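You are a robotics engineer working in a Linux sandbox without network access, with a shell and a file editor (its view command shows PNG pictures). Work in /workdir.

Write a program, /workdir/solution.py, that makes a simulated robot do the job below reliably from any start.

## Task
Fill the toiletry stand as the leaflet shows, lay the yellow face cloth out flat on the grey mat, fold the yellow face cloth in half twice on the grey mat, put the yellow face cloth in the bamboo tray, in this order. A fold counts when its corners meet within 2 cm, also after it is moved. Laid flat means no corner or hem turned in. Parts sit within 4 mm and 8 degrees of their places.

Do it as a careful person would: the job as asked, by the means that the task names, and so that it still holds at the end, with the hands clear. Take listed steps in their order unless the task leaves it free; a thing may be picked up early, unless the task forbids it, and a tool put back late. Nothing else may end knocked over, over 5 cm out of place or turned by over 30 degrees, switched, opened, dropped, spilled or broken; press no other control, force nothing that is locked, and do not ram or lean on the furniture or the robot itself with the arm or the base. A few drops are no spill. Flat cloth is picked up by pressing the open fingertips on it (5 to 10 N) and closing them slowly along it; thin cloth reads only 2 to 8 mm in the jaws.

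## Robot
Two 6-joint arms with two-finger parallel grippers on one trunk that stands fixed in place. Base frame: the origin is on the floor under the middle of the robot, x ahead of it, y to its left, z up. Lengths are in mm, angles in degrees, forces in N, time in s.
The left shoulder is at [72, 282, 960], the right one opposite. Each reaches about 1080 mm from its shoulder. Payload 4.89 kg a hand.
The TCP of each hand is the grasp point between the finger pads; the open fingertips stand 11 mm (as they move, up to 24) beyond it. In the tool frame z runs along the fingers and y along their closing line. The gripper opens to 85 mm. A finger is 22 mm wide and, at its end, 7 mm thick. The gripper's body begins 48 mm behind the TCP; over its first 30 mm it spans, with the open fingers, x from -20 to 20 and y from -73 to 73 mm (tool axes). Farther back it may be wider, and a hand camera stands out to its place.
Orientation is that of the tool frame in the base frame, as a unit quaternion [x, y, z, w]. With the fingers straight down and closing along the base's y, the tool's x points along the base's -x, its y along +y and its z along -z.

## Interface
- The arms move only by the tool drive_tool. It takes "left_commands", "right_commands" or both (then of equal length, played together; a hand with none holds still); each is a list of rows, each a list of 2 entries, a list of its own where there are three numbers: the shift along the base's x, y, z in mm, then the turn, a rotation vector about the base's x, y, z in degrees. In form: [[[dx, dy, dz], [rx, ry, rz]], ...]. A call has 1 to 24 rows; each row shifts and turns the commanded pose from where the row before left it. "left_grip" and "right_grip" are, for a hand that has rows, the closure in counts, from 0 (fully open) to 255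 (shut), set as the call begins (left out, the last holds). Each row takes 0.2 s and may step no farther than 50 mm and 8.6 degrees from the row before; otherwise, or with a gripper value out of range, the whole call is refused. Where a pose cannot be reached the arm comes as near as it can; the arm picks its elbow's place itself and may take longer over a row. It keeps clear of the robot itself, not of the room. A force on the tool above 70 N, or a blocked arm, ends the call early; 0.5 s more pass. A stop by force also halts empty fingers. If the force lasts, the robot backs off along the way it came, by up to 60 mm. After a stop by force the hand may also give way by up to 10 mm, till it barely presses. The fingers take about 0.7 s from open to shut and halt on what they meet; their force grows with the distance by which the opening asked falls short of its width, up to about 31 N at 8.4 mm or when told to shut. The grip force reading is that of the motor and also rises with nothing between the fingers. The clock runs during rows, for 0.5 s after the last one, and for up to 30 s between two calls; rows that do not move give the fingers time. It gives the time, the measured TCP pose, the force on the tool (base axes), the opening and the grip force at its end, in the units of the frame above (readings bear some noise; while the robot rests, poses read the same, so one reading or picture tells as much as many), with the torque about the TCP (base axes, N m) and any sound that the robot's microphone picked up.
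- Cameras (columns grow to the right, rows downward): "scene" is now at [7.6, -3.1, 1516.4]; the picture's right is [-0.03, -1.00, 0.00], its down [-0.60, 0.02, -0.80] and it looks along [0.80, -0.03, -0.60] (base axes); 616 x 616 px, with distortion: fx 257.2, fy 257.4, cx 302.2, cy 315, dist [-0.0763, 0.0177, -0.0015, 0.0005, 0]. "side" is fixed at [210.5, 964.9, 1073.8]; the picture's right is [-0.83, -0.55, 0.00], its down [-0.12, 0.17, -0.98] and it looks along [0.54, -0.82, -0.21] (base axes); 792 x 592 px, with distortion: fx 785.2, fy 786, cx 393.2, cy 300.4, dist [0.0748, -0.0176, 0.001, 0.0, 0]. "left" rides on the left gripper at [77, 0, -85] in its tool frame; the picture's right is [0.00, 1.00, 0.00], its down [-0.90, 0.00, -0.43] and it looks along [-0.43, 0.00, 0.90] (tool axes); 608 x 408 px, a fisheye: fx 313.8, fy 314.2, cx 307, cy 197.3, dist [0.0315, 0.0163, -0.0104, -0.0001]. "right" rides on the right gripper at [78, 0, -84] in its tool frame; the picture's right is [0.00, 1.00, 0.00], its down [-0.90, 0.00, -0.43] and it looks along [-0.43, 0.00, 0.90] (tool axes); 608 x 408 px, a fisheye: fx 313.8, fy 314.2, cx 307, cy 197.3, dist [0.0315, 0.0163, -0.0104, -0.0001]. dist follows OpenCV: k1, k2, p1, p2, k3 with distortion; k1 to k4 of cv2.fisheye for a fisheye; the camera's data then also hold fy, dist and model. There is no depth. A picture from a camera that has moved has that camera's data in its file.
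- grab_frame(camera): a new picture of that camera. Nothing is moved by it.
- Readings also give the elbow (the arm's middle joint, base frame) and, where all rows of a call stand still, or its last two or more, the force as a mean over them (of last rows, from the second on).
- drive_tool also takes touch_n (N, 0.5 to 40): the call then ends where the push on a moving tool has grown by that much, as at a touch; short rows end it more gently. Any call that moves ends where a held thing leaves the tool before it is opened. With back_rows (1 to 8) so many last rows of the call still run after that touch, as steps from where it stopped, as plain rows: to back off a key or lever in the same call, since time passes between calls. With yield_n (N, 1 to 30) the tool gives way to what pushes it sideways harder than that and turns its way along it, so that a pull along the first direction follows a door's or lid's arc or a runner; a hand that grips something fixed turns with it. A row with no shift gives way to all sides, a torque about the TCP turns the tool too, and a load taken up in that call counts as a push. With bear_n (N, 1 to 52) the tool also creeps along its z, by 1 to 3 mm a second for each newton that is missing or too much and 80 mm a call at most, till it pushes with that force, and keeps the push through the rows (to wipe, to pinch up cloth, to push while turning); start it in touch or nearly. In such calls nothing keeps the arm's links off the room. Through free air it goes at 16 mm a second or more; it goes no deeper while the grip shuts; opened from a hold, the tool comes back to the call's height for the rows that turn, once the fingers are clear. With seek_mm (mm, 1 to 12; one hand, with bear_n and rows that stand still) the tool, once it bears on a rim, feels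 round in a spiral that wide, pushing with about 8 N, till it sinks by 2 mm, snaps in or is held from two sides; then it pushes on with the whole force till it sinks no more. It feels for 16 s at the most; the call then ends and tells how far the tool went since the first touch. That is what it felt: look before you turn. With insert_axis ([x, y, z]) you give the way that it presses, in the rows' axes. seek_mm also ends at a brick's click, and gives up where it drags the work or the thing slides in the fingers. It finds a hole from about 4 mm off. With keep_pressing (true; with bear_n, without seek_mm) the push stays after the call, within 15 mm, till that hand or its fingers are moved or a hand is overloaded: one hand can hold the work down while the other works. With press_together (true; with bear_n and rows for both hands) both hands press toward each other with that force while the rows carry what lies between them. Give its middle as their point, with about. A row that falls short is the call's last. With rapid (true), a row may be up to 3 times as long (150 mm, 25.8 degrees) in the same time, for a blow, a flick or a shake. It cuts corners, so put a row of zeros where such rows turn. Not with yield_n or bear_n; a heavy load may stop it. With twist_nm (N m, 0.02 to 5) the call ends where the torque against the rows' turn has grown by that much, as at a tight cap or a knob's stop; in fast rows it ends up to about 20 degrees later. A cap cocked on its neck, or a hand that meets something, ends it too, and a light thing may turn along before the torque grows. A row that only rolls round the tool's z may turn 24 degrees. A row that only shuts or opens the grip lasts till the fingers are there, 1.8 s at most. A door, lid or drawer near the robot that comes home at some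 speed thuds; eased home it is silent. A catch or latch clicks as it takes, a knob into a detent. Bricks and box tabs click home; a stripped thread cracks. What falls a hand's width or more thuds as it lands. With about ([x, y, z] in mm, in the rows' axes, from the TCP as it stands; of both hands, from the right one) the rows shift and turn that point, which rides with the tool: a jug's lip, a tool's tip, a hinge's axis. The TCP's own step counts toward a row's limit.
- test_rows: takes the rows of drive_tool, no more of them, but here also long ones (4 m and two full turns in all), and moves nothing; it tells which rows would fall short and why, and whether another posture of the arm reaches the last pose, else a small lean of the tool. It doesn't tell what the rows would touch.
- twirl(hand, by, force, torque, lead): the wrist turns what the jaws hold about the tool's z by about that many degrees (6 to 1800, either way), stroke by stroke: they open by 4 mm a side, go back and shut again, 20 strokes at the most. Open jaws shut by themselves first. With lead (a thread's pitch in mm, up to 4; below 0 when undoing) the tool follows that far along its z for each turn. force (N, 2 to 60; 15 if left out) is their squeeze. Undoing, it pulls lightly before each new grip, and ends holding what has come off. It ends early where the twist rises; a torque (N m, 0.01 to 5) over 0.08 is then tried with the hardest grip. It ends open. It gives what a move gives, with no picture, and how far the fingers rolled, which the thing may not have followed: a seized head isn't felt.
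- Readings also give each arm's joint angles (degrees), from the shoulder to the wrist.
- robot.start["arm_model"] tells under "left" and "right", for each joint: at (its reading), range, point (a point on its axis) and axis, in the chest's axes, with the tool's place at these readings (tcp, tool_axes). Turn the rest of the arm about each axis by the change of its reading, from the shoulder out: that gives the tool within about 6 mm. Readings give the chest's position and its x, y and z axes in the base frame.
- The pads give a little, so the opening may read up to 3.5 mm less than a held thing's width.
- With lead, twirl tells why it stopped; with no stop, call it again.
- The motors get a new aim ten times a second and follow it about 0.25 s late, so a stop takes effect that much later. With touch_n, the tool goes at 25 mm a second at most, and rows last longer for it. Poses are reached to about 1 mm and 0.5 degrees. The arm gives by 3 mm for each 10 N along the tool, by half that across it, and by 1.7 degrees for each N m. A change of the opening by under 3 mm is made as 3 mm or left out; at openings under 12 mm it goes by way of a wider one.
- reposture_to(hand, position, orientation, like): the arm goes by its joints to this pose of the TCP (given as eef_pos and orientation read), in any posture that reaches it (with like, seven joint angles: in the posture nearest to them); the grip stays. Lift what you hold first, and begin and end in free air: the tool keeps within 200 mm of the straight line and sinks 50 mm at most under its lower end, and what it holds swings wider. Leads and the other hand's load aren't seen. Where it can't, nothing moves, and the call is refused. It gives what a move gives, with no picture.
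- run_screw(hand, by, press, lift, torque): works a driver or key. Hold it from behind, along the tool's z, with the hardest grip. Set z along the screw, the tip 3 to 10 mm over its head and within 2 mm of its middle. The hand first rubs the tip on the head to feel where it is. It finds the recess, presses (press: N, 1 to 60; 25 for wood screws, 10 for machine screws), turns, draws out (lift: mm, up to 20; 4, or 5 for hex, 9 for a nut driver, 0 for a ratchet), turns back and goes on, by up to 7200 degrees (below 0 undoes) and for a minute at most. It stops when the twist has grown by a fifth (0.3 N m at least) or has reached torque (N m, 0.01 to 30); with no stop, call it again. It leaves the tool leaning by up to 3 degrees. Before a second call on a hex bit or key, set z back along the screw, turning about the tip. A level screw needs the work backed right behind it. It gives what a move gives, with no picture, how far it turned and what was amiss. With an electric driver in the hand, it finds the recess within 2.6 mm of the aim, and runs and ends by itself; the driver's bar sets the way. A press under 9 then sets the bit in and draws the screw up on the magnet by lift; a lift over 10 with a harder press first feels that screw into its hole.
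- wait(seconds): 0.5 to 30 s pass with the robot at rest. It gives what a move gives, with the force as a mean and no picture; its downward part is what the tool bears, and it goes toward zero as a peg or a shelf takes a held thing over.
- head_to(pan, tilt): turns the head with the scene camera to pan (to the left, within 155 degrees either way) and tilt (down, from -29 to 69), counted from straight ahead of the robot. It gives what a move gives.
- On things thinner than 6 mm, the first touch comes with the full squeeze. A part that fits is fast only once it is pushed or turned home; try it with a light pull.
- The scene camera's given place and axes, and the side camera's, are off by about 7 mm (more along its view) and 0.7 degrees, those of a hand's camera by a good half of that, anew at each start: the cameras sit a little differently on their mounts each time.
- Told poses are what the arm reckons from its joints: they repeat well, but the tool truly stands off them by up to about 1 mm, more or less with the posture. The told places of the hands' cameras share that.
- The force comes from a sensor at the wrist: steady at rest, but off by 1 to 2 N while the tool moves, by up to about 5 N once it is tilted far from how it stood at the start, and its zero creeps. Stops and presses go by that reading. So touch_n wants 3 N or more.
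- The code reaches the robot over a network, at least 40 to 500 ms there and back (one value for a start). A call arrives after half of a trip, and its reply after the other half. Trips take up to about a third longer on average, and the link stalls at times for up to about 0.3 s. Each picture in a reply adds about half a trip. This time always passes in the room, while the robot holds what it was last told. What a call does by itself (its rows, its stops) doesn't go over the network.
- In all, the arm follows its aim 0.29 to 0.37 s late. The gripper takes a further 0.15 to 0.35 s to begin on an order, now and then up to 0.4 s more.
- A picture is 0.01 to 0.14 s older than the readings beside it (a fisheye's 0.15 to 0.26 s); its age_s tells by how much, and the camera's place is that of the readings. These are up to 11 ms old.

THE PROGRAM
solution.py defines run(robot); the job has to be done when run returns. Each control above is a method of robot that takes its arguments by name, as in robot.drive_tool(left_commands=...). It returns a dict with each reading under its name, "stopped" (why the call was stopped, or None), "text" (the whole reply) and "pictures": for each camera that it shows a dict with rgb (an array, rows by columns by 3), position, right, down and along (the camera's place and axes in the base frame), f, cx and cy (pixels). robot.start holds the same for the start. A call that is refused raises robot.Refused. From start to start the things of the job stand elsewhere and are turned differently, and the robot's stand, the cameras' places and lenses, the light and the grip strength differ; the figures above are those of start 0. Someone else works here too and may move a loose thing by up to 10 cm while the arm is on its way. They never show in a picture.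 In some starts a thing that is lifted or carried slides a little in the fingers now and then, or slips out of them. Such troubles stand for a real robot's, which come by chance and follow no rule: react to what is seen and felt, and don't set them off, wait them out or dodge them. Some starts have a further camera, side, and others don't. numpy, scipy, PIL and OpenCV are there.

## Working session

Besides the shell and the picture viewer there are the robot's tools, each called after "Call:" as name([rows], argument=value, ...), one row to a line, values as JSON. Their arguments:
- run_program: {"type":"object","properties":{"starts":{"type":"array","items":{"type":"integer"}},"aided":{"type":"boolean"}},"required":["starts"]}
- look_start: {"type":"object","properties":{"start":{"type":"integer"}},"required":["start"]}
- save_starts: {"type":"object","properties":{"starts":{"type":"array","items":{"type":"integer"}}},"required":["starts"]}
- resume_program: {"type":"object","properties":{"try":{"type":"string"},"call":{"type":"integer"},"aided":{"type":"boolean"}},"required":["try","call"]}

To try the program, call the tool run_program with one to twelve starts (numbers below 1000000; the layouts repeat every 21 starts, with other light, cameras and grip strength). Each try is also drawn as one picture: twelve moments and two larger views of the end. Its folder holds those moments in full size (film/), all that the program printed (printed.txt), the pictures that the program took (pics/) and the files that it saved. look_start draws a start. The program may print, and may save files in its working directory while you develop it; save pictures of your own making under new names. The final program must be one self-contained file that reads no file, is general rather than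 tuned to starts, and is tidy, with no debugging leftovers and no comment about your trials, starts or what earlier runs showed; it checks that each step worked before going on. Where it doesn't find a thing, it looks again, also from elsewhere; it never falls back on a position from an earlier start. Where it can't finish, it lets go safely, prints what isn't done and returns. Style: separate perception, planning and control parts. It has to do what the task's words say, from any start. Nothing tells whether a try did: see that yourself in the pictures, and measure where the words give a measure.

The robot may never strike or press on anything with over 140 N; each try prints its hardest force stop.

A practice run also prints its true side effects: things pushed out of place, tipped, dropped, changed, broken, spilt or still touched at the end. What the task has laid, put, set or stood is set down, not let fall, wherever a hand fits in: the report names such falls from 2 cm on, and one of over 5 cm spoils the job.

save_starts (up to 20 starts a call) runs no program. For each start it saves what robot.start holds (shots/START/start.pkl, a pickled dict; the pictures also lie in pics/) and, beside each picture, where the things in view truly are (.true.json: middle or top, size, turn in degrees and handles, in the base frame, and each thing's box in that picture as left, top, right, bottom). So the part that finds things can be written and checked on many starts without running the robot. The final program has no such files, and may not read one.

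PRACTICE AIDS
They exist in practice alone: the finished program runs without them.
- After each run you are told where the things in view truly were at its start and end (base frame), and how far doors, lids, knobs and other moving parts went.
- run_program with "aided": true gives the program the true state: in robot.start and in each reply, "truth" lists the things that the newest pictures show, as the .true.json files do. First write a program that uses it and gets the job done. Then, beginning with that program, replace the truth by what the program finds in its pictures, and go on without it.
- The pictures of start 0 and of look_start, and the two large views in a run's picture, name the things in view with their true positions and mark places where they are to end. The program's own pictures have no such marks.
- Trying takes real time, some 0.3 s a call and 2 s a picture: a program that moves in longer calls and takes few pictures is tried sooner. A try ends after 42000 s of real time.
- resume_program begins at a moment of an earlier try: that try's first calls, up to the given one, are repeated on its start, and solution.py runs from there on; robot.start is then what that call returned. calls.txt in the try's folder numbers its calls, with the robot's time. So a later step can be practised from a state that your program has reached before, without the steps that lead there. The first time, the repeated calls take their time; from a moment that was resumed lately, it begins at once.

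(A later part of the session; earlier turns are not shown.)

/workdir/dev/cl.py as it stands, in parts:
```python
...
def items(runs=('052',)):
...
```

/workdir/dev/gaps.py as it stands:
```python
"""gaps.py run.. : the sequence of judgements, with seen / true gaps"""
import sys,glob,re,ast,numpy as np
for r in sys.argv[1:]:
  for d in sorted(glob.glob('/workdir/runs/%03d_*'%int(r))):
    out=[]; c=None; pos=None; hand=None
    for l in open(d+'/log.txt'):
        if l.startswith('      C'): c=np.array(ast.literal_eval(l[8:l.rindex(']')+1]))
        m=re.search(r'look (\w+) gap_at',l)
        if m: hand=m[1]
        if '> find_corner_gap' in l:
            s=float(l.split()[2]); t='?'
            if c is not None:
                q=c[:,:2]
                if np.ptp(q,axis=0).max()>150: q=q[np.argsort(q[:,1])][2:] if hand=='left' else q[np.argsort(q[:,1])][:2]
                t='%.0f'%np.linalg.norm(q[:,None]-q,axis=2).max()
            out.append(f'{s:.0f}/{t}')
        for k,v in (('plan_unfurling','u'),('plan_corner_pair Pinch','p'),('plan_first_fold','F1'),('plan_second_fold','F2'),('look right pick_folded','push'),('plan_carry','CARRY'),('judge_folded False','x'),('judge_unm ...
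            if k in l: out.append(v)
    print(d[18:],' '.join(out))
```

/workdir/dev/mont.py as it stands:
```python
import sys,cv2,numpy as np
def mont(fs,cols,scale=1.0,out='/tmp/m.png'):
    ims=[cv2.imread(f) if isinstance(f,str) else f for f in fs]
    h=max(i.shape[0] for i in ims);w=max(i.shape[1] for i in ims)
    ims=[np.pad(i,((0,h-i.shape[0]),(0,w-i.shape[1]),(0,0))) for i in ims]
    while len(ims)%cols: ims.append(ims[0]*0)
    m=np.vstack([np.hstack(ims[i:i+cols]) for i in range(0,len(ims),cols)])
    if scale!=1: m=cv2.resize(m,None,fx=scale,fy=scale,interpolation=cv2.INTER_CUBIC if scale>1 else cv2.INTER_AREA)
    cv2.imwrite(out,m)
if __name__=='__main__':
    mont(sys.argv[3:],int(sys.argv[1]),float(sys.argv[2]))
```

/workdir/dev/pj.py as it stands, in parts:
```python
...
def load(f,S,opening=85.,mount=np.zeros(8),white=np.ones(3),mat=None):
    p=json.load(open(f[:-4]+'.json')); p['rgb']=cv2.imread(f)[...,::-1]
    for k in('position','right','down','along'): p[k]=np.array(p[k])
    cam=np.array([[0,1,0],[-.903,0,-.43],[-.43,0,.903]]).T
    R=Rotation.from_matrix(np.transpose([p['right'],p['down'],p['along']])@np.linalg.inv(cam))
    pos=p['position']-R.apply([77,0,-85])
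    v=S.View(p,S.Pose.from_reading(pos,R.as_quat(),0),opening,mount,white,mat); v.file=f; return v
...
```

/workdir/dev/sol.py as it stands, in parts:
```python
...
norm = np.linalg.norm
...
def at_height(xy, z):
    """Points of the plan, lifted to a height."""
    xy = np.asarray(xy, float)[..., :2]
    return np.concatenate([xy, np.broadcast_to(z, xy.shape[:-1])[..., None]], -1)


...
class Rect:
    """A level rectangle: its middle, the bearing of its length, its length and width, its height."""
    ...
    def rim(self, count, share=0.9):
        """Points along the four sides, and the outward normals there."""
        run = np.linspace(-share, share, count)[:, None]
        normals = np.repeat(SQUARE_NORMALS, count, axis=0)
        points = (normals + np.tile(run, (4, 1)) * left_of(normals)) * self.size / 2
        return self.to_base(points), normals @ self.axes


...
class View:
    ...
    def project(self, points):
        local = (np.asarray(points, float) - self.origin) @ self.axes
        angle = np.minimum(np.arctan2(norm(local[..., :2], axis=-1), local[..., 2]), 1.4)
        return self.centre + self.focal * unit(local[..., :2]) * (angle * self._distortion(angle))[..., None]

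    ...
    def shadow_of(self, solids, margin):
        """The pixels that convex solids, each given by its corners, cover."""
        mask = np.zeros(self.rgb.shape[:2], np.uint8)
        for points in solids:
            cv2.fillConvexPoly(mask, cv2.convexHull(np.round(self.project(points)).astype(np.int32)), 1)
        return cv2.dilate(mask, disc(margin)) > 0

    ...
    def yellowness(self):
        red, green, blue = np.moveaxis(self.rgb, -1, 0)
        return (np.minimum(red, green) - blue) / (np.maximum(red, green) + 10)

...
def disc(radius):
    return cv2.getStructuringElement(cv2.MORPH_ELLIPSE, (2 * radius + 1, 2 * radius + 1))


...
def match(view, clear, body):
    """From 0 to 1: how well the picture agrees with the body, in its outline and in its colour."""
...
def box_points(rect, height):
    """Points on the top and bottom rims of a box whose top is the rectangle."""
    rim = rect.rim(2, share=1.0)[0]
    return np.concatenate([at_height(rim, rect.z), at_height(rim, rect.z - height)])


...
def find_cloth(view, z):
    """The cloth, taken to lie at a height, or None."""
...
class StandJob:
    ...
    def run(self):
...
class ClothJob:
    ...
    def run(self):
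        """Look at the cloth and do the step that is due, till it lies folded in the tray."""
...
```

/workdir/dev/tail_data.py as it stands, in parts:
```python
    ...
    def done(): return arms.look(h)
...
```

```bash
cd /workdir/dev; python3 gaps.py 89; ls -l --time-style=full-iso ../runs/089_start*/log.txt | awk '{print $7,$9}' | cut -c1-8,27-45 | tr '\n' ' '
```

```text
start1015 u p F1 13/12 4/8 F2 9/13 push CARRY 17/15
start1028 u p F1 p p p u p F1 6/8 5/6 F2 11/15 push CARRY 21/18 u u p p p u p p F1 12/9 p p F1 23/4 p p F1 7/10 4/3 F2 17/18 push CARRY 19/17 u u p F1 12/11 4/8 F2 6/10 push CARRY 11/11
start1031 u p p F1 3/2 3/3 F2 16/16 push CARRY 13/20
start1045 u p p F1 7/7 4/7 F2 11/10 push CARRY 14/15
start1049 u p F1 25/24 p p p u p p p F1 7/8 15/15 p F1 24/21 p p p u p p F1 12/7 4/4 F2 11/11 push CARRY 22/20 u u u p p p u p F1 22/53 p p p u p p F1 24/24 p p p u p F1 7/8 4/6 F2 11/13 push CARRY 20/18 u p p F1 1/7 2/1 F2 10/11 push CARRY 18/19 u u u p p F1 9/9 3/2 F2 10/11 push CARRY 18/17
start1055 u p p p u p p F1 8/11 19/19 p p p u p p u p F1 8/8 11/9 F2 4/10 push CARRY 20/17 u u p F1 12/10 6/11 F2 16/13 push CARRY 15/18
start1070 u p p F1 18/15 4/9 F2 9/11 push CARRY 12/12
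start1073 u p F1 6/4 3/2 F2 13/16 push CARRY 15/15
start1084 u u u p p p u p F1 9/9 4/7 F2 x x u p F1 9/7 5/6 F2 x x u u p p p u u p F1 15/14 3/9 F2 7/10 push x u u u p p p u p F1 8/8 5/7 F2 8/10 push CARRY 11/12
start1098 u p F1 2/4 4/4 F2 9/11 push x u u u u p p F1 14/13 4/9 F2 7/10 push CARRY 12/16
start1103 u p p F1 4/4 6/1 F2 14/14 push CARRY 22/19 u u p F1 11/8 11/10 F2 13/11 push CARRY 22/20 u u p F1 12/9 5/9 F2 12/9 push CARRY 18/18 u p p p u p F1 12/11 3/7 F2 8/10 push CARRY 15/14
start1133 u p F1 7/6 5/4 F2 14/13 push CARRY 20/17 u p u p F1 13/11 5/5 F2 11/14 push CARRY 17/15 u u p p F1 9/10 3/6 F2 12/11 push CARRY 15/16
13:43:11/089_start1015/log. 14:45:45/089_start1028/log. 13:45:17/089_start1031/log. 13:46:01/089_start1045/log. 15:42:48/089_start1049/log. 14:31:23/089_start1055/log. 13:45:17/089_start1070/log. 13:44:19/089_start1073/log. 15:09:43/089_start1084/log. 14:05:35/089_start1098/log. 14:29:37/089_start1103/log. 14:20:20/089_start1133/log. 
```

```bash
cd /workdir/dev; python3 - <<'EOF'
import re,glob,sol as S,spy,cv2,numpy as np
from mont import mont
ims=[]
for s in (1084,1098):
    d=f'/workdir/runs/089_start{s}'; L=open(d+'/log.txt').read().splitlines(); last=None; done=set()
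    for l in L:
        m=re.match(r'\[(\d+)\] look \w+ (\w+)',l)
        if m: last=f'{d}/v{int(m[1]):03d}_{m[2]}.pkl'
        if '> find_cloth' in l: fc=l
        if 'judge_folded False' in l and last not in done:
            done.add(last); print(last[14:],fc[:80]); v=spy.load(last,S); c=S.find_cloth(v,756); im=v.picture['rgb'][...,::-1].copy()
            p=v.project(S.at_height(c.outline,756)).astype(int); im[p[::3,1],p[::3,0]]=(0,0,255); x,y=p.mean(0).astype(int).clip(110)
            ims.append(im[y-110:y+110,x-110:x+110])
mont(ims,4,1.7)
EOF
```

```text
089_start1084/v398_locate_cloth.pkl    > find_cloth Cloth([ 81.3 154.7] b4.4 w63.7 whole=True [[802, 44], [655, 38],
089_start1084/v475_locate_cloth.pkl    > find_cloth Cloth([ 76.3 139.5] b8.3 w67.6 whole=True [[798, 41], [656, 30],
089_start1084/v676_pick_folded.pkl    > find_cloth Cloth([125.7 126.7] b12.0 w42.5 whole=True [[745, 18], [620, 84]
089_start1098/v263_pick_folded.pkl    > find_cloth Cloth([131.8 120.8] b6.0 w35.5 whole=True [[739, -41], [613, 17]
```

View /tmp/m.png

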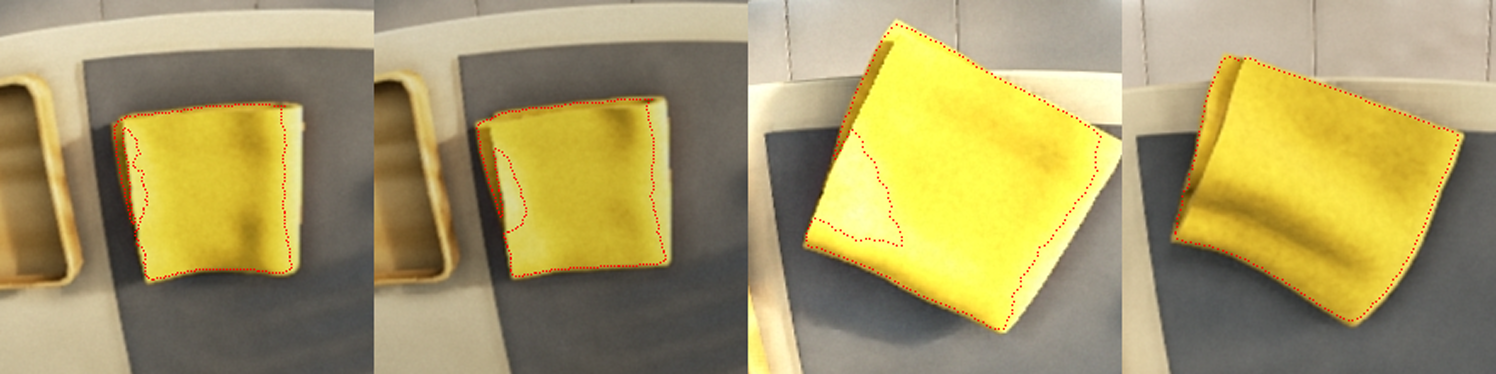

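```bash
cd /workdir/dev; cat > gl2.py <<'EOF'
import glob,sol as S,spy,cv2,numpy as np,collections,sys
np.set_printoptions(precision=2,suppress=True,linewidth=160)
for s in sys.argv[1:]:
  D=collections.defaultdict(list)
  for f in sorted(glob.glob(f'/workdir/runs/089_start{s}/v*_locate_[ct]*.pkl')+glob.glob(f'/workdir/runs/089_start{s}/v*_pick*.pkl')):
    v=spy.load(f,S); t=v.known['bamboo tray']; tray=S.Rect(np.array(t['centre'][:2]),t['yaw'],S.TRAY_SIZE,766.)
    c=S.find_cloth(v,750)
    if c is None: continue
    C=v.shadow_of([S.at_height(c.outline,750)],0); Cb=v.shadow_of([S.at_height(c.outline,750)],15); T=v.shadow_of([S.box_points(tray,26)],0)
    M=v.shadow_of([S.at_height(v.mat.rim(8,1)[0],743)],0); E=lambda m:cv2.erode(m.astype(np.uint8),S.disc(3))>0
    tb=v.shadow_of([S.at_height(v.mat.rim(8,1)[0],743)],14)&~M
    for k,m in (('cloth',E(C)&E(M)),('tray',E(T)&~Cb),('table',tb&~Cb&~T)): D[k].append(np.c_[v.rgb[m&(v.clear>.5)],v.yellowness[m&(v.clear>.5)]])
  print(s)
  for a,b in((200,225),(225,240),(240,248),(248,252),(252,256)):
    r=[]
    for k,d in D.items():
        d=np.concatenate(d); q=d[(d[:,1]>=a)&(d[:,1]<b)]
        if len(q)>20: r.append(f'{k} {len(q)} R{np.median(q[:,0]):.0f} {np.percentile(q[:,3],[2,50,98])}')
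    print(' G',a,*r)
EOF
python3 gl2.py 1084 1070 1103
```

```text
1084
 G 200 cloth 168251 R232 [0.45 0.62 0.63] tray 54971 R241 [0.26 0.35 0.41] table 138664 R223 [0.12 0.14 0.19]
 G 225 cloth 18398 R246 [0.3  0.53 0.66] tray 14969 R254 [0.25 0.36 0.45] table 18866 R242 [0.11 0.14 0.21]
 G 240 cloth 4105 R254 [0.24 0.65 0.68] tray 6358 R255 [0.27 0.36 0.46] table 5776 R254 [0.06 0.16 0.21]
 G 248 cloth 2762 R254 [0.27 0.66 0.69] tray 2707 R255 [0.23 0.37 0.45] table 4072 R254 [0.07 0.15 0.2 ]
 G 252 cloth 30688 R255 [0.15 0.62 0.68] tray 6486 R255 [0.15 0.35 0.45] table 22167 R255 [0.   0.1  0.19]
1070
 G 200 cloth 7710 R236 [0.57 0.6  0.61] tray 19414 R247 [0.28 0.32 0.35] table 18577 R220 [0.04 0.14 0.16]
 G 225 cloth 453 R254 [0.57 0.61 0.65] tray 8207 R255 [0.28 0.32 0.35] table 4430 R238 [0.01 0.13 0.16]
 G 240 cloth 443 R255 [0.6  0.64 0.66] tray 4203 R255 [0.29 0.31 0.34] table 3169 R246 [0.01 0.13 0.15]
 G 248 cloth 384 R255 [0.62 0.65 0.67] tray 1800 R255 [0.27 0.31 0.33] table 1941 R252 [0.01 0.13 0.14]
 G 252 cloth 15309 R255 [0.57 0.64 0.66] tray 5439 R255 [0.13 0.3  0.32] table 28573 R255 [-0.    0.04  0.13]
1103
 G 200 cloth 82717 R243 [0.55 0.6  0.61] tray 126 R229 [0.09 0.16 0.24] table 134472 R224 [0.07 0.13 0.16]
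 G 225 cloth 6458 R255 [0.52 0.6  0.63] table 28634 R244 [0.07 0.09 0.15]
 G 240 cloth 480 R255 [0.53 0.61 0.63] table 1902 R255 [0.07 0.08 0.15]
 G 248
 G 252
```

```bash
cd /workdir/dev; python3 stages.py 89 | grep -v "flat\|push \|half" | cut -c1-100 | sed 's/\[[0-9. ]*\] b/b/' ; python3 stages.py 89 | tail -4 | grep "half\|push"
```

```text
089_start1015
  fold2 T b5.1 w4.3 [[2,-8,5],[-1,-10,10],[4,2,26]] xy13
  tray  T b6.7 w8.1 [[4,-13,5],[1,-14,11],[3,1,29]] xy15
089_start1028
  fold2 T b5.8 w7.7 [[1,0,6],[-2,-15,10],[-3,-3,22]] xy15
  tray  T b9.8 w6.6 [[2,2,6],[-1,-14,9],[-6,3,19]] xy18
  fold2 T b6.2 w4.1 [[-1,-4,6],[3,-17,7],[3,-6,17]] xy18
  tray  T b10.5 w8.1 [[1,-4,6],[7,-14,10],[2,2,17]] xy17
  fold2 T b4.2 w3.8 [[0,-8,6],[1,-10,12],[6,-3,20]] xy10
  tray  T b7.7 w6.7 [[2,-9,6],[3,-9,12],[1,2,20]] xy11
089_start1031
  fold2 T b8.9 w6.3 [[-2,2,6],[6,-6,11],[0,9,16]] xy16
  tray  T b7.5 w6.9 [[-3,0,6],[6,-5,10],[-2,13,16]] xy20
089_start1045
  fold2 T b5.0 w3.4 [[3,-7,4],[0,-9,9],[-2,1,16]] xy10
  tray  T b6.3 w6.9 [[6,-6,3],[2,-7,9],[-1,7,16]] xy15
089_start1049
  fold2 T b5.5 w4.5 [[0,-3,6],[-2,-6,14],[-3,5,21]] xy11
  tray  T b8.6 w7.5 [[3,-6,7],[2,-9,15],[-6,10,20]] xy20
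  fold2 T b5.4 w5.0 [[-1,-6,6],[-2,-11,13],[-4,2,28]] xy13
  tray  T b9.0 w9.5 [[0,-5,6],[-5,-9,13],[-9,9,26]] xy18
  fold2 T b5.1 w3.5 [[-1,2,6],[2,-4,10],[1,7,19]] xy11
  tray  T b8.8 w6.0 [[-1,-3,6],[2,-6,13],[-8,11,19]] xy19
  fold2 T b7.0 w4.8 [[-1,1,6],[-2,-9,12],[0,2,24]] xy11
  tray  T b8.4 w7.3 [[-4,0,6],[-5,-10,12],[-9,6,21]] xy17
089_start1055
  fold2 T b5.1 w3.5 [[5,-6,6],[-1,-3,12],[1,3,27]] xy10
  tray  T b7.4 w9.0 [[9,-7,6],[-1,-2,12],[0,8,25]] xy17
  fold2 T b5.1 w3.5 [[6,-10,2],[2,-11,6],[-3,0,18]] xy13
  tray  T b10.2 w7.4 [[8,-10,0],[3,-8,7],[-3,5,16]] xy18
089_start1070
  fold2 T b4.9 w3.5 [[1,-8,6],[0,-10,11],[7,-2,23]] xy11
  tray  T b9.0 w6.5 [[4,-10,6],[3,-9,12],[6,3,21]] xy12
089_start1073
  fold2 T b3.8 w5.4 [[-1,-1,6],[-1,-10,11],[1,6,23]] xy16
  tray  T b8.8 w7.2 [[1,-2,5],[0,-8,11],[-2,7,20]] xy15
089_start1084
  fold2 F b4.4 w63.7 [[-6,-2,6],[-9,-7,10],[2,-2,18]] xy12
  fold2 F b8.3 w67.6 [[2,-6,5],[0,-14,12],[4,0,19]] xy14
  fold2 T b3.1 w4.2 [[4,-9,6],[-4,-9,10],[2,-1,24]] xy10
  fold2 T b5.2 w5.8 [[3,-6,6],[5,-8,12],[6,2,18]] xy10
  tray  T b6.0 w11.9 [[3,-8,6],[8,-8,11],[3,3,18]] xy12
089_start1098
  fold2 T b4.7 w3.9 [[-2,2,6],[2,-4,12],[3,7,18]] xy11
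  fold2 T b5.8 w4.8 [[1,-10,6],[-3,-10,11],[-2,-1,24]] xy10
  tray  T b8.9 w6.9 [[5,-10,5],[-2,-8,9],[-2,4,22]] xy16
089_start1103
  fold2 T b5.0 w7.4 [[0,0,6],[-3,8,15],[3,-5,15]] xy14
  tray  T b6.7 w10.0 [[0,1,6],[-7,16,16],[-2,-2,15]] xy19
  fold2 T b5.2 w3.8 [[6,-4,7],[-1,-7,13],[-1,4,18]] xy11
  tray  T b6.7 w9.1 [[8,0,8],[-1,-3,14],[-5,16,15]] xy20
  fold2 T b4.3 w3.8 [[2,-9,5],[0,-9,11],[0,0,17]] xy9
  tray  T b11.1 w8.2 [[8,-10,6],[7,-8,12],[3,8,16]] xy18
  fold2 T b4.2 w5.6 [[1,-8,5],[0,-5,11],[2,2,18]] xy10
  tray  T b7.0 w9.9 [[3,-14,5],[2,-10,11],[1,-1,21]] xy14
089_start1133
  fold2 T b5.8 w3.8 [[-1,-4,6],[1,-8,11],[3,5,18]] xy13
  tray  T b7.1 w4.7 [[2,-7,6],[4,-11,13],[2,6,26]] xy17
  fold2 T b3.9 w3.0 [[1,-6,5],[0,-11,10],[4,2,24]] xy14
  tray  T b6.8 w6.3 [[5,-7,5],[3,-11,10],[2,4,26]] xy15
  fold2 T b6.0 w4.1 [[3,-4,4],[4,-7,9],[2,4,19]] xy11
  tray  T b7.7 w5.5 [[5,-8,3],[5,-10,9],[-1,5,19]] xy16
fold2 27 mean [[0.9, -4.5, 5.6], [-0.2, -8.3, 10.9], [1.3, 1.4, 20.4]] sd [[2.6, 3.8, 1.0], [2.9, 4.
tray 23 mean [[3.1, -5.9, 5.4], [1.5, -7.6, 11.3], [-1.5, 5.6, 20.1]] sd [[3.5, 4.4, 1.6], [3.8, 5.8
half 36 mean [[-1.2, -7.6, 10.1], [4.6, -3.3, 8.6]] sd [[11.4, 3.7, 5.4], [10.9, 5.8, 3.2]]
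push 25 mean [[-0.7, -5.6, 7.7], [-3.1, -9.2, 13.0], [-4.9, 0.7, 25.0]] sd [[3.1, 4.4, 3.3], [3.6, 5.0, 4.2], [3.8, 5.1, 6.1]]
```

```bash
cd /workdir/dev; grep -l -i "pat\b\|def pat\|smooth\|flatten\|press_down\|crease" tail_*.py cl*.py cs*.py src_bak*/54* 2>/dev/null; for f in ../runs/*/solution.py; do grep -q -i "def pat\|def smooth\|def flatten\|def press\|def iron\|def stroke" $f && echo $f; done | head; for f in tail_r.py tail_s.py tail_x.py tail_y.py tail_z.py; do echo "== $f"; head -c 700 $f; done; ls ../runs/089_start1015/film
```

```text
tail_x.py
tail_z.py
../runs/028_start3/solution.py
== tail_r.py
P=dict(run='052_start20',view=84,end=12,last=(0.95,42),touch=None,open=25,way=((15,25),(30,120)),film=0,step=20,lean=30,gl=50,gr=45,sh=0,up=0)
def truth(): return np.array(spy.CUR.truth['yellow face cloth']['own_corners'])
def run(robot):
    import glob,types
    P.update(spy.variant())
    j=spy.resumed(globals(),robot,P['run']); a=j.arms; m=j.mat; a.look('left'); c=truth()
    f=[f for f in sorted(glob.glob(f"/workdir/runs/{P['run']}/v*locate_cloth.pkl")) if int(f.split('/v')[-1][:3])<=P['view']][-1]
    cloth=find_cloth(spy.load(f,types.SimpleNamespace(**globals())),m.z+3)
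    i=np.argsort(-c[:,1]); i=[k[np.argsort(c[k,0])] for k in (i[:2],i[2:])]
    def report(tag):
        if P['film'== tail_s.py
P=dict(run='071_start89')
def truth(): return np.array(spy.CUR.truth['yellow face cloth']['own_corners'])
def report(tag):
    c=truth(); D=c[:,None]-c[None]
    print('R %-9s xy %2.0f 3d %2.0f'%(tag,norm(D[...,:2],axis=2).max(),norm(D,axis=2).max()),c[np.argsort(c[:,2])].astype(int).tolist())
def run(robot):
    P.update(spy.variant())
    j=spy.resumed(globals(),robot,P['run']); a=j.arms; m=j.mat
    cloth=find_cloth(a.look('right'),m.z+10); report('start')
    q=cloth.corners_from(-j.around.edge.inward); grip=plan_edge_grip(q,j.around)
    j.pick_folded=lambda c: grip if j.grip_at_edge(grip) and (report('grip') or True) else None
    print('R done',j.take_to_tray(cloth)); report('end')
== tail_x.py
P=dict(run='027_start3',steps='12', f1=(50,45), y1=(6,12), side=16, hem=20, op1=42, g1=16, rel1=25, z1=12,
       s2=0.35, d2=19, op2=50, l2=9, g2=16, e2=50, x2=0, z2=21, rel2=30, press=0,
       grip='corner', opc=58, dc=27, lc=14, gc=26, relc=40, zc=10, leanc=25, fwd=25, back=45, over=45, ls=60, ds=40, ops=72, zs=8, lr=40, rels=36, zr=24, dragf=4, tipat=55, lat=5)
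def plan_first_fold(cloth, around):
    global FROM_SIDE, FROM_HEM
    FROM_SIDE,FROM_HEM=P['side'],P['hem']
    far_left, near_left, near_right, far_right = cloth.corners
    inward = unit(near_left + near_right - far_left - far_right)
    pinch = replace(plan_hem_pinch(far_left, far_right, inward, around),opening=P['op1'],gathe== tail_y.py
P=dict(run='048_start36',steps='sc',slide='push',rise=0,over=42,pz=2,popen=85,ds=40,lat=5,zs=6,ls=60,
       lay=((65,225,60),(65,156,60),(35,128,60),(-7,82,60),(-43,41,50),(-55,24,40)),rels=36,back=50,backup=0)
ORDER=None
def truth(): return np.array(spy.CUR.truth['yellow face cloth']['own_corners'])
def report(tag,cloth=None,inward=None):
    global ORDER
    c=truth()
    if ORDER is None: ORDER=np.argsort(c[:,2])
    c=c[ORDER]
    if cloth is not None:
        i=norm(cloth.corners-c[:,:2].mean(0),axis=1).argmin(); q=np.roll(cloth.corners,-i,0)
        inward=unit(unit(q[1]-q[0])+unit(q[2]-q[3])+unit(q[3]-q[0])+unit(q[2]-q[1]))
    A=heading(bearing(inward)+np.array([-45,45])); d=c-c[0];== tail_z.py
P=dict(run='052_start48',steps='scp',slide='push',plean=0,gap=6,inset=16,dy=60,press=4,rise=0,pat=6,patd=25,patopen=0,pats=3,over=38,ls=60)
ORDER=None
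def truth(): return np.array(spy.CUR.truth['yellow face cloth']['own_corners'])
def report(tag,cloth=None,inward=None):
    global ORDER
    c=truth()
    if ORDER is None: ORDER=np.argsort(c[:,2])
    c=c[ORDER]
    if cloth is not None:
        i=norm(cloth.corners-c[:,:2].mean(0),axis=1).argmin(); q=np.roll(cloth.corners,-i,0)
        inward=unit(unit(q[1]-q[0])+unit(q[2]-q[3])+unit(q[3]-q[0])+unit(q[2]-q[1]))
    A=heading(bearing(inward)+np.array([-45,45])); d=c-c[0]; d[:,:2]=d[:,:2]@A.T; D=c[:,None]-c[None]
    print('R %-9s xy %2.0f 3d 00_0s.png
01_26s.png
02_52s.png
03_78s.png
04_101s.png
05_133s.png
06_195s.png
07_246s.png
08_309s.png
09_383s.png
10_478s.png
11_577s.png
```

```bash
cd /workdir/dev; grep -n -B1 -A8 "'p' in\|P\['pat'\]" tail_z.py | cut -c1-220 | head -24; for f in $(grep -l "^R .*\(pat\|press\)" ../runs/*/log.txt); do echo $f; grep -h "VARIANT\|^R .*\(pat\|press\|tray\|end\)" $f | cut -c1-130; done | head -50
```

```text
42-    cloth=look(); inward=report('tray',cloth)
43:    if 'p' in S:
44-        a.state=robot.wait(seconds=20); cloth=look(); report('waited',cloth)
45-        for d in P['patd'] if isinstance(P['patd'],tuple) else [P['patd']]:
46-            q=cloth.corners_from(-inward); pose=Pose(at_height(q[0]+d*inward,tray.z-20+5+tip_length(P['patopen'])),bearing(inward))
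47:            a.travel({'right':pose.up(45)},j.safe_height,P['patopen']); a.go('right',pose,step=4,touch_n=P['pat']); a.bear(['right'],P['pat'],rows=5*P['pats']); report('pressed',inward=inward)
48-            a.go('right',a.pose('right').up(40),step=10); cloth=look(); report('pat%d'%d,cloth)
../runs/032_start3/log.txt
VARIANT {'steps': 'c', 'grip': 'left', 'opc': 60, 'dc': 22, 'lc': 12, 'back': 25, 'fwd': 15, 'press': 10}
R press xy 20 3d 23 [[8, 3, 21], [-2, -14, 9], [-5, -2, 5], [0, 0, 0]] z 746.0 top 777.0 mid 
../runs/054_start48/log.txt
VARIANT {'plean': 22, 'patd': (25, 60, 110, 160)}
R tray      xy 17 3d 23 [[-2, -5, 5], [-3, -8, 11], [-5, 9, 21]] [641, -393, 749] b44 top 782 [144.1 147.2] b7.3 w6.7 who
R pressed   xy 15 3d 16 [[-3, -6, 3], [-4, -8, 8], [-5, 7, 12]] [642, -392, 748] b44 top 782 
R pat25     xy 17 3d 22 [[-2, -5, 5], [-3, -8, 11], [-5, 9, 20]] [641, -393, 749] b44 top 782 [144.1 147.6] b7.2 w5.4 who
R pressed   xy 16 3d 25 [[-2, -5, 5], [-3, -7, 11], [-2, 9, 23]] [641, -393, 749] b44 top 782 
R pat60     xy 17 3d 22 [[-2, -5, 5], [-3, -8, 11], [-5, 9, 20]] [641, -393, 749] b44 top 782 [144.2 147.6] b7.6 w5.9 who
R pressed   xy 17 3d 22 [[-3, -5, 5], [-4, -8, 11], [-5, 9, 20]] [642, -393, 749] b44 top 782 
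R pat110    xy 17 3d 22 [[-3, -5, 5], [-4, -8, 11], [-5, 9, 20]] [642, -393, 749] b44 top 782 [144.7 148.4] b7.5 w5.9 who
R pressed   xy 17 3d 22 [[-3, -5, 5], [-3, -8, 11], [-5, 9, 20]] [642, -393, 749] b44 top 783 
R pat160    xy 17 3d 22 [[-3, -5, 5], [-4, -8, 11], [-5, 9, 20]] [642, -393, 749] b44 top 781 [144.5 146.4] b6.8 w6.2 who
```

```bash
cd /workdir/dev; python3 stages.py 89 | grep "flat" | sed 's/.* z//' | tr '\n' ' ' | sed 's/\.0//g'; echo; python3 stages.py 89 | grep "half T" | sed 's/.* \[\[/[[/' | tr '\n' ' '; cat > mc.py <<'EOF'
import subprocess,ast,numpy as np
out=subprocess.run('python3 stages.py 89',shell=True,capture_output=True,text=True).stdout.splitlines()
X=[]
for a,b in zip(out,out[1:]):
    if a.startswith('  fold2 T'): f=ast.literal_eval(a[a.index('[['):a.rindex(']]')+2])
    if b.startswith('  tray  T'): X.append(np.r_[np.ravel(f),np.ravel(ast.literal_eval(b[b.index('[['):b.rindex(']]')+2]))])
X=np.array(X,float); rng=np.random.default_rng(0); N=40000
Z=(X.mean(0)+rng.multivariate_normal(np.zeros(18),np.cov(X.T)+np.eye(18),N)*np.sqrt(6/rng.chisquare(8,N))[:,None]).reshape(N,2,3,3)
Z=np.concatenate([np.zeros((N,2,1,3)),Z],2); E=rng.normal(.5,1.7,(N,2))
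def gaps(C):
    xy=C[...,:2]; vis=np.ones(C.shape[:-1],bool)
    for i in range(3):
        for j in range(4):
            if j!=i: vis[...,i]&=~((xy[...,j,:]<xy[...,i,:]-0).all(-1)&((j>i)|((xy[...,i,:]-xy[...,j,:]).min(-1)>0)))
    D=np.linalg.norm(xy[...,:,None,:]-xy[...,None,:,:],axis=-1)
    return D.max((-1,-2)),(D*vis[...,:,None]*vis[...,None,:]).max((-1,-2))+E,np.linalg.norm(C[...,:,None,:]-C[...,None,:,:],axis=-1).max((-1,-2))
for d in (0,1.5,3):
  for e in (0,2,4):
   for g in (0,1.5):
    C=Z.copy(); C[:,:,1,1]-=d; C[:,:,2,1]+=d-e; C[:,:,3,1]-=e; C[:,:,1:3,0]-=g
    t,s,t3=gaps(C); ok=(s<=17).all(1)
    print(f'shift {d} over {e} x {g}: accept {ok.mean():.2f} bad {(t[ok,1]>20).mean():.3f} mat bad {(t[ok,0]>20).mean():.3f} mean {t[ok,1].mean():.1f} 3d ok {(t3[ok,1]<=20).mean():.2f}')
EOF
echo; python3 mc.py
```

```text
[0,0,0,0] [0,0,0,0] [0,12,0,1] [3,3,2,0] [2,1,2,0] [2,1,3,0] [0,6,0,0] [2,13,4,6] [3,15,3,7] [11,0,0,0] [0,0,0,3] [0,0,4,1] [4,11,3,3] [0,0,0,0] [0,8,6,3] [0,0,0,0] [0,8,0,5] [0,0,5,1] [0,6,7,0] [0,1,2,0] [0,7,0,12] [0,0,0,0] [0,0,0,0] [3,10,0,0] [0,0,0,2] [0,1,3,0] [7,1,0,1] [0,8,0,0] [3,0,0,11] [13,11,0,8] [0,14,0,0] [0,11,0,0] [0,1,0,0] [0,0,0,0] [0,3,3,0] [0,2,5,5] 
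[[-4,-11,13],[3,-7,8]] [[-11,-15,15],[4,-10,7]] [[-3,-7,4],[3,-5,15]] [[-5,-7,11],[1,-2,9]] [[4,-1,13],[-5,4,7]] [[1,-10,13],[-1,-3,10]] [[-4,-10,12],[0,-8,7]] [[2,-1,6],[-2,2,6]] [[-2,-7,4],[3,-6,4]] [[-16,-18,13],[3,-9,9]] [[0,-8,11],[15,-2,5]] [[21,-1,30],[0,21,15]] [[-1,-7,5],[2,-3,10]] [[53,-4,15],[63,-4,11]] [[-24,-3,3],[12,8,6]] [[-2,-8,5],[1,-6,13]] [[6,-4,12],[-1,1,7]] [[-6,-7,6],[1,2,15]] [[1,-11,6],[19,-2,6]] [[-2,-8,10],[7,-5,11]] [[-3,-10,6],[7,-8,1]] [[-9,-12,12],[2,-9,9]] [[-1,-4,14],[-2,0,7]] [[0,-9,12],[1,-7,6]] [[0,-7,15],[4,-5,8]] [[-8,-11,12],[4,-8,9]] [[-3,-7,6],[4,-6,11]] [[-2,-3,6],[-2,3,9]] [[-5,-12,9],[3,-9,12]] [[1,-4,5],[0,-1,6]] [[-5,-6,2],[7,-7,12]] [[-6,-7,2],[3,-8,11]] [[-5,-10,11],[1,-7,9]] [[-1,-6,14],[-1,-4,9]] [[-7,-8,12],[1,-5,5]] [[2,-10,18],[4,-4,4]] 
shift 0 over 0 x 0: accept 0.54 bad 0.003 mat bad 0.001 mean 12.6 3d ok 0.37
shift 0 over 0 x 1.5: accept 0.56 bad 0.003 mat bad 0.001 mean 12.5 3d ok 0.37
shift 0 over 2 x 0: accept 0.57 bad 0.004 mat bad 0.002 mean 12.4 3d ok 0.41
shift 0 over 2 x 1.5: accept 0.59 bad 0.003 mat bad 0.002 mean 12.2 3d ok 0.41
shift 0 over 4 x 0: accept 0.57 bad 0.006 mat bad 0.005 mean 12.5 3d ok 0.42
shift 0 over 4 x 1.5: accept 0.59 bad 0.006 mat bad 0.006 mean 12.4 3d ok 0.43
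shift 1.5 over 0 x 0: accept 0.53 bad 0.005 mat bad 0.001 mean 12.9 3d ok 0.35
shift 1.5 over 0 x 1.5: accept 0.56 bad 0.003 mat bad 0.001 mean 12.8 3d ok 0.36
shift 1.5 over 2 x 0: accept 0.60 bad 0.004 mat bad 0.001 mean 12.5 3d ok 0.39
shift 1.5 over 2 x 1.5: accept 0.62 bad 0.004 mat bad 0.001 mean 12.4 3d ok 0.40
shift 1.5 over 4 x 0: accept 0.62 bad 0.005 mat bad 0.003 mean 12.4 3d ok 0.41
shift 1.5 over 4 x 1.5: accept 0.65 bad 0.005 mat bad 0.003 mean 12.2 3d ok 0.42
shift 3 over 0 x 0: accept 0.48 bad 0.005 mat bad 0.001 mean 13.4 3d ok 0.35
shift 3 over 0 x 1.5: accept 0.50 bad 0.004 mat bad 0.001 mean 13.3 3d ok 0.35
shift 3 over 2 x 0: accept 0.58 bad 0.004 mat bad 0.001 mean 12.9 3d ok 0.38
shift 3 over 2 x 1.5: accept 0.61 bad 0.004 mat bad 0.001 mean 12.7 3d ok 0.39
shift 3 over 4 x 0: accept 0.63 bad 0.006 mat bad 0.002 mean 12.6 3d ok 0.40
shift 3 over 4 x 1.5: accept 0.67 bad 0.005 mat bad 0.002 mean 12.4 3d ok 0.41
```

```bash
cd /workdir/dev; ls; wc -l src/*; cat src/24_cloth.py
```

```text
__pycache__
bench.py
build.py
cl.py
cl0.py
crop.py
cs.py
cs2.py
cs3.py
cv.py
draw.py
e079.txt
e080.txt
ed.py
ends.py
ex.py
f1.py
f1d.py
f2.py
final_080.py
gaps.py
gl.py
gl2.py
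lg.sh
lib0.py
mc.py
mont.py
names.py
pj.py
pn.py
pu.py
pv.py
queue.txt
res.py
rr.sh
seq.py
sl.py
sm.py
sol.py
sol_old.py
sp.py
spy.py
src
src_bak1
src_bak2
src_bak3
src_bak4
src_bak5
src_bak6
src_bak7
stages.py
t1.py
t2.py
t3.py
t4.py
t5.py
t6.py
t7.py
t8.py
t9.py
t_cal.py
t_cal2.py
t_cal3.py
t_cloth0.py
t_col.py
t_edge.py
t_parts.py
t_tray.py
t_tray2.py
tail_cloth.py
tail_data.py
tail_drop.py
tail_loop.py
tail_r.py
tail_s.py
tail_stand.py
tail_x.py
tail_y.py
tail_z.py
tops.py
tv.py
var.py
yl.py
   213 src/10_base.py
   105 src/15_things.py
   281 src/20_view.py
   235 src/22_parts.py
   128 src/24_cloth.py
    54 src/26_judge.py
   158 src/30_plan_parts.py
   255 src/32_plan_cloth.py
    94 src/40_control.py
    55 src/50_job.py
   198 src/52_stand.py
   281 src/54_cloth.py
    29 src/60_run.py
  2086 total


# ------------------------------------------------------------------------------------------------------
# The cloth
# ------------------------------------------------------------------------------------------------------

@dataclass(frozen=True)
class Tip:
    """A pointed place of the cloth's outline: the point, where its two edges would meet, and their directions."""
    index: int
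    pos: np.ndarray
    apex: np.ndarray
    edges: np.ndarray

    @property
    def angle(self):
        return (bearing(self.edges[0]) - bearing(self.edges[1])) % 360

    @property
    def inward(self):
        return unit(self.edges.sum(0))

    @property
    def flaw(self):
        """How unlike a true corner of the cloth it is: under 1 for most of those, over 2 for most folds."""
        return abs(self.angle - 90) / 25 + norm(self.apex - self.pos) / 6


class Cloth:
    """The cloth's outline from above, counter-clockwise with a point every millimetre, and which of
    its points are true edges rather than the border of the picture or of the hand."""

    def __init__(self, outline, seen, z):
        self.outline, self.seen, self.z = outline, seen, z
        self.centre = outline.mean(0)

    @property
    def is_whole(self):
        return bool(self.seen.mean() > 0.98)

    def depth_at(self, point):
        """How far a point lies inside the outline."""
        return cv2.pointPolygonTest(self.outline.astype(np.float32), tuple(map(float, point)), True)

    def stretch(self, first, last):
        """The outline from one index on to another."""
        return self.outline[np.arange(first, first + (last - first) % len(self.outline) + 1) % len(self.outline)]

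    def bends(self, legs, bluntest):
        """The indices where the outline turns outward most sharply, measured over legs of a length."""
        before, after = (np.roll(self.outline, shift, 0) - self.outline for shift in (legs, -legs))
        angles = np.degrees(np.arctan2(cross(after, before), (before * after).sum(1))) % 360
        peaks = (angles < bluntest) & (angles == minimum_filter1d(angles, round(1.4 * legs), mode="wrap"))
        return np.flatnonzero(peaks & minimum_filter1d(self.seen, 2 * legs - 3, mode="wrap"))

    @cached_property
    def tips(self):
        tips = []
        for i in self.bends(22, 150):
            lines = [line_through(self.stretch(i - 39, i - 8)), line_through(self.stretch(i + 8, i + 39))]
            edges = np.array([direction * np.sign(direction @ (middle - self.outline[i])) for middle, direction in lines])
            if 20 < (bearing(edges[0]) - bearing(edges[1])) % 360 < 150:
                apex, near = crossing(*lines), self.stretch(i - 15, i + 15)
                tips.append(Tip(int(i), near[norm(near - apex, axis=1).argmin()], apex, edges))
        return tips

    def bow(self, tip, other):
        """How far the outline strays from the straight line between two tips, on its straighter way round."""
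        return min(float(np.abs(cross(self.stretch(a.index, b.index) - a.pos, unit(b.pos - a.pos))).max())
                   for a, b in ((tip, other), (other, tip)))

    @cached_property
    def corners(self):
        """The four-sided figure that fits the outline: far left, near left, near right, far right."""
        rect = enclosing_rect(self.outline, 0.0)
        corners = []
        for signs in ((1, 1), (-1, 1), (-1, -1), (1, -1)):
            local = rect.to_local(self.outline) / rect.size * signs
            halves = [(local[:, axis] > 0) & (np.abs(local[:, 1 - axis] - 0.22) < 0.17) for axis in (0, 1)]
            if min(half.sum() for half in halves) < 10:
                return rect.corners
            corners.append(crossing(*(line_through(self.outline[half]) for half in halves)))
        return np.array(corners)

    @property
    def corner_points(self):
        """The outline's own corners, in the figure's order: truer than the figure's where the sides bow."""
        diagonals = unit(self.corners - self.centre)
        return self.outline[(self.outline @ diagonals.T).argmax(0)] + CLOTH_THICKNESS / 2 * diagonals

    def corners_from(self, direction):
        """The figure's corners, counter-clockwise from the one that lies farthest in a direction."""
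        return np.roll(self.corners, -np.argmax(self.corners @ direction), 0)

    @property
    def sides(self):
        """The lengths of the figure's sides: left, near, right, far."""
        return norm(self.corners - np.roll(self.corners, -1, 0), axis=1)

    @property
    def size(self):
        """The figure's depth (from near to far) and width."""
        return self.sides.reshape(2, 2).mean(0)

    @property
    def bluntness(self):
        """How far the outline stays from the figure's corners, at the worst."""
        return float(norm(self.corners[:, None] - self.outline, axis=2).min(1).max())

    @property
    def waviness(self):
        """How far the outline strays from the figure's sides, at the worst."""
        return float(np.abs(beyond_hull(self.corners, self.outline)).max())


def find_cloth(view, z):
    """The cloth, taken to lie at a height, or None."""
    plan = Plan(view, view.to_plane(view.centre, z), 480, z)
    clear = plan.of(view.clear) > 0.99
    outlines = plan.outlines(opened(clear & (plan.of(view.yellowness) > CLOTH_YELLOWNESS), 1))
    if not outlines or area_of(outlines[0]) < (CLOTH_SIDE / 4) ** 2:
        return None
    ring = gaussian_filter1d(outlines[0], 1.0, axis=0, mode="wrap")
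    ring = np.vstack([ring, ring[:1]])
    run = np.concatenate([[0], np.cumsum(norm(np.diff(ring, axis=0), axis=1))])
    outline = np.stack([np.interp(np.arange(run[-1]), run, ring[:, axis]) for axis in (0, 1)], -1)
    inland = cv2.erode(clear.astype(np.float32), disc(4), borderValue=0)
    return Cloth(outline, pick(inland, outline - plan.corner) > 0.5, z)
```

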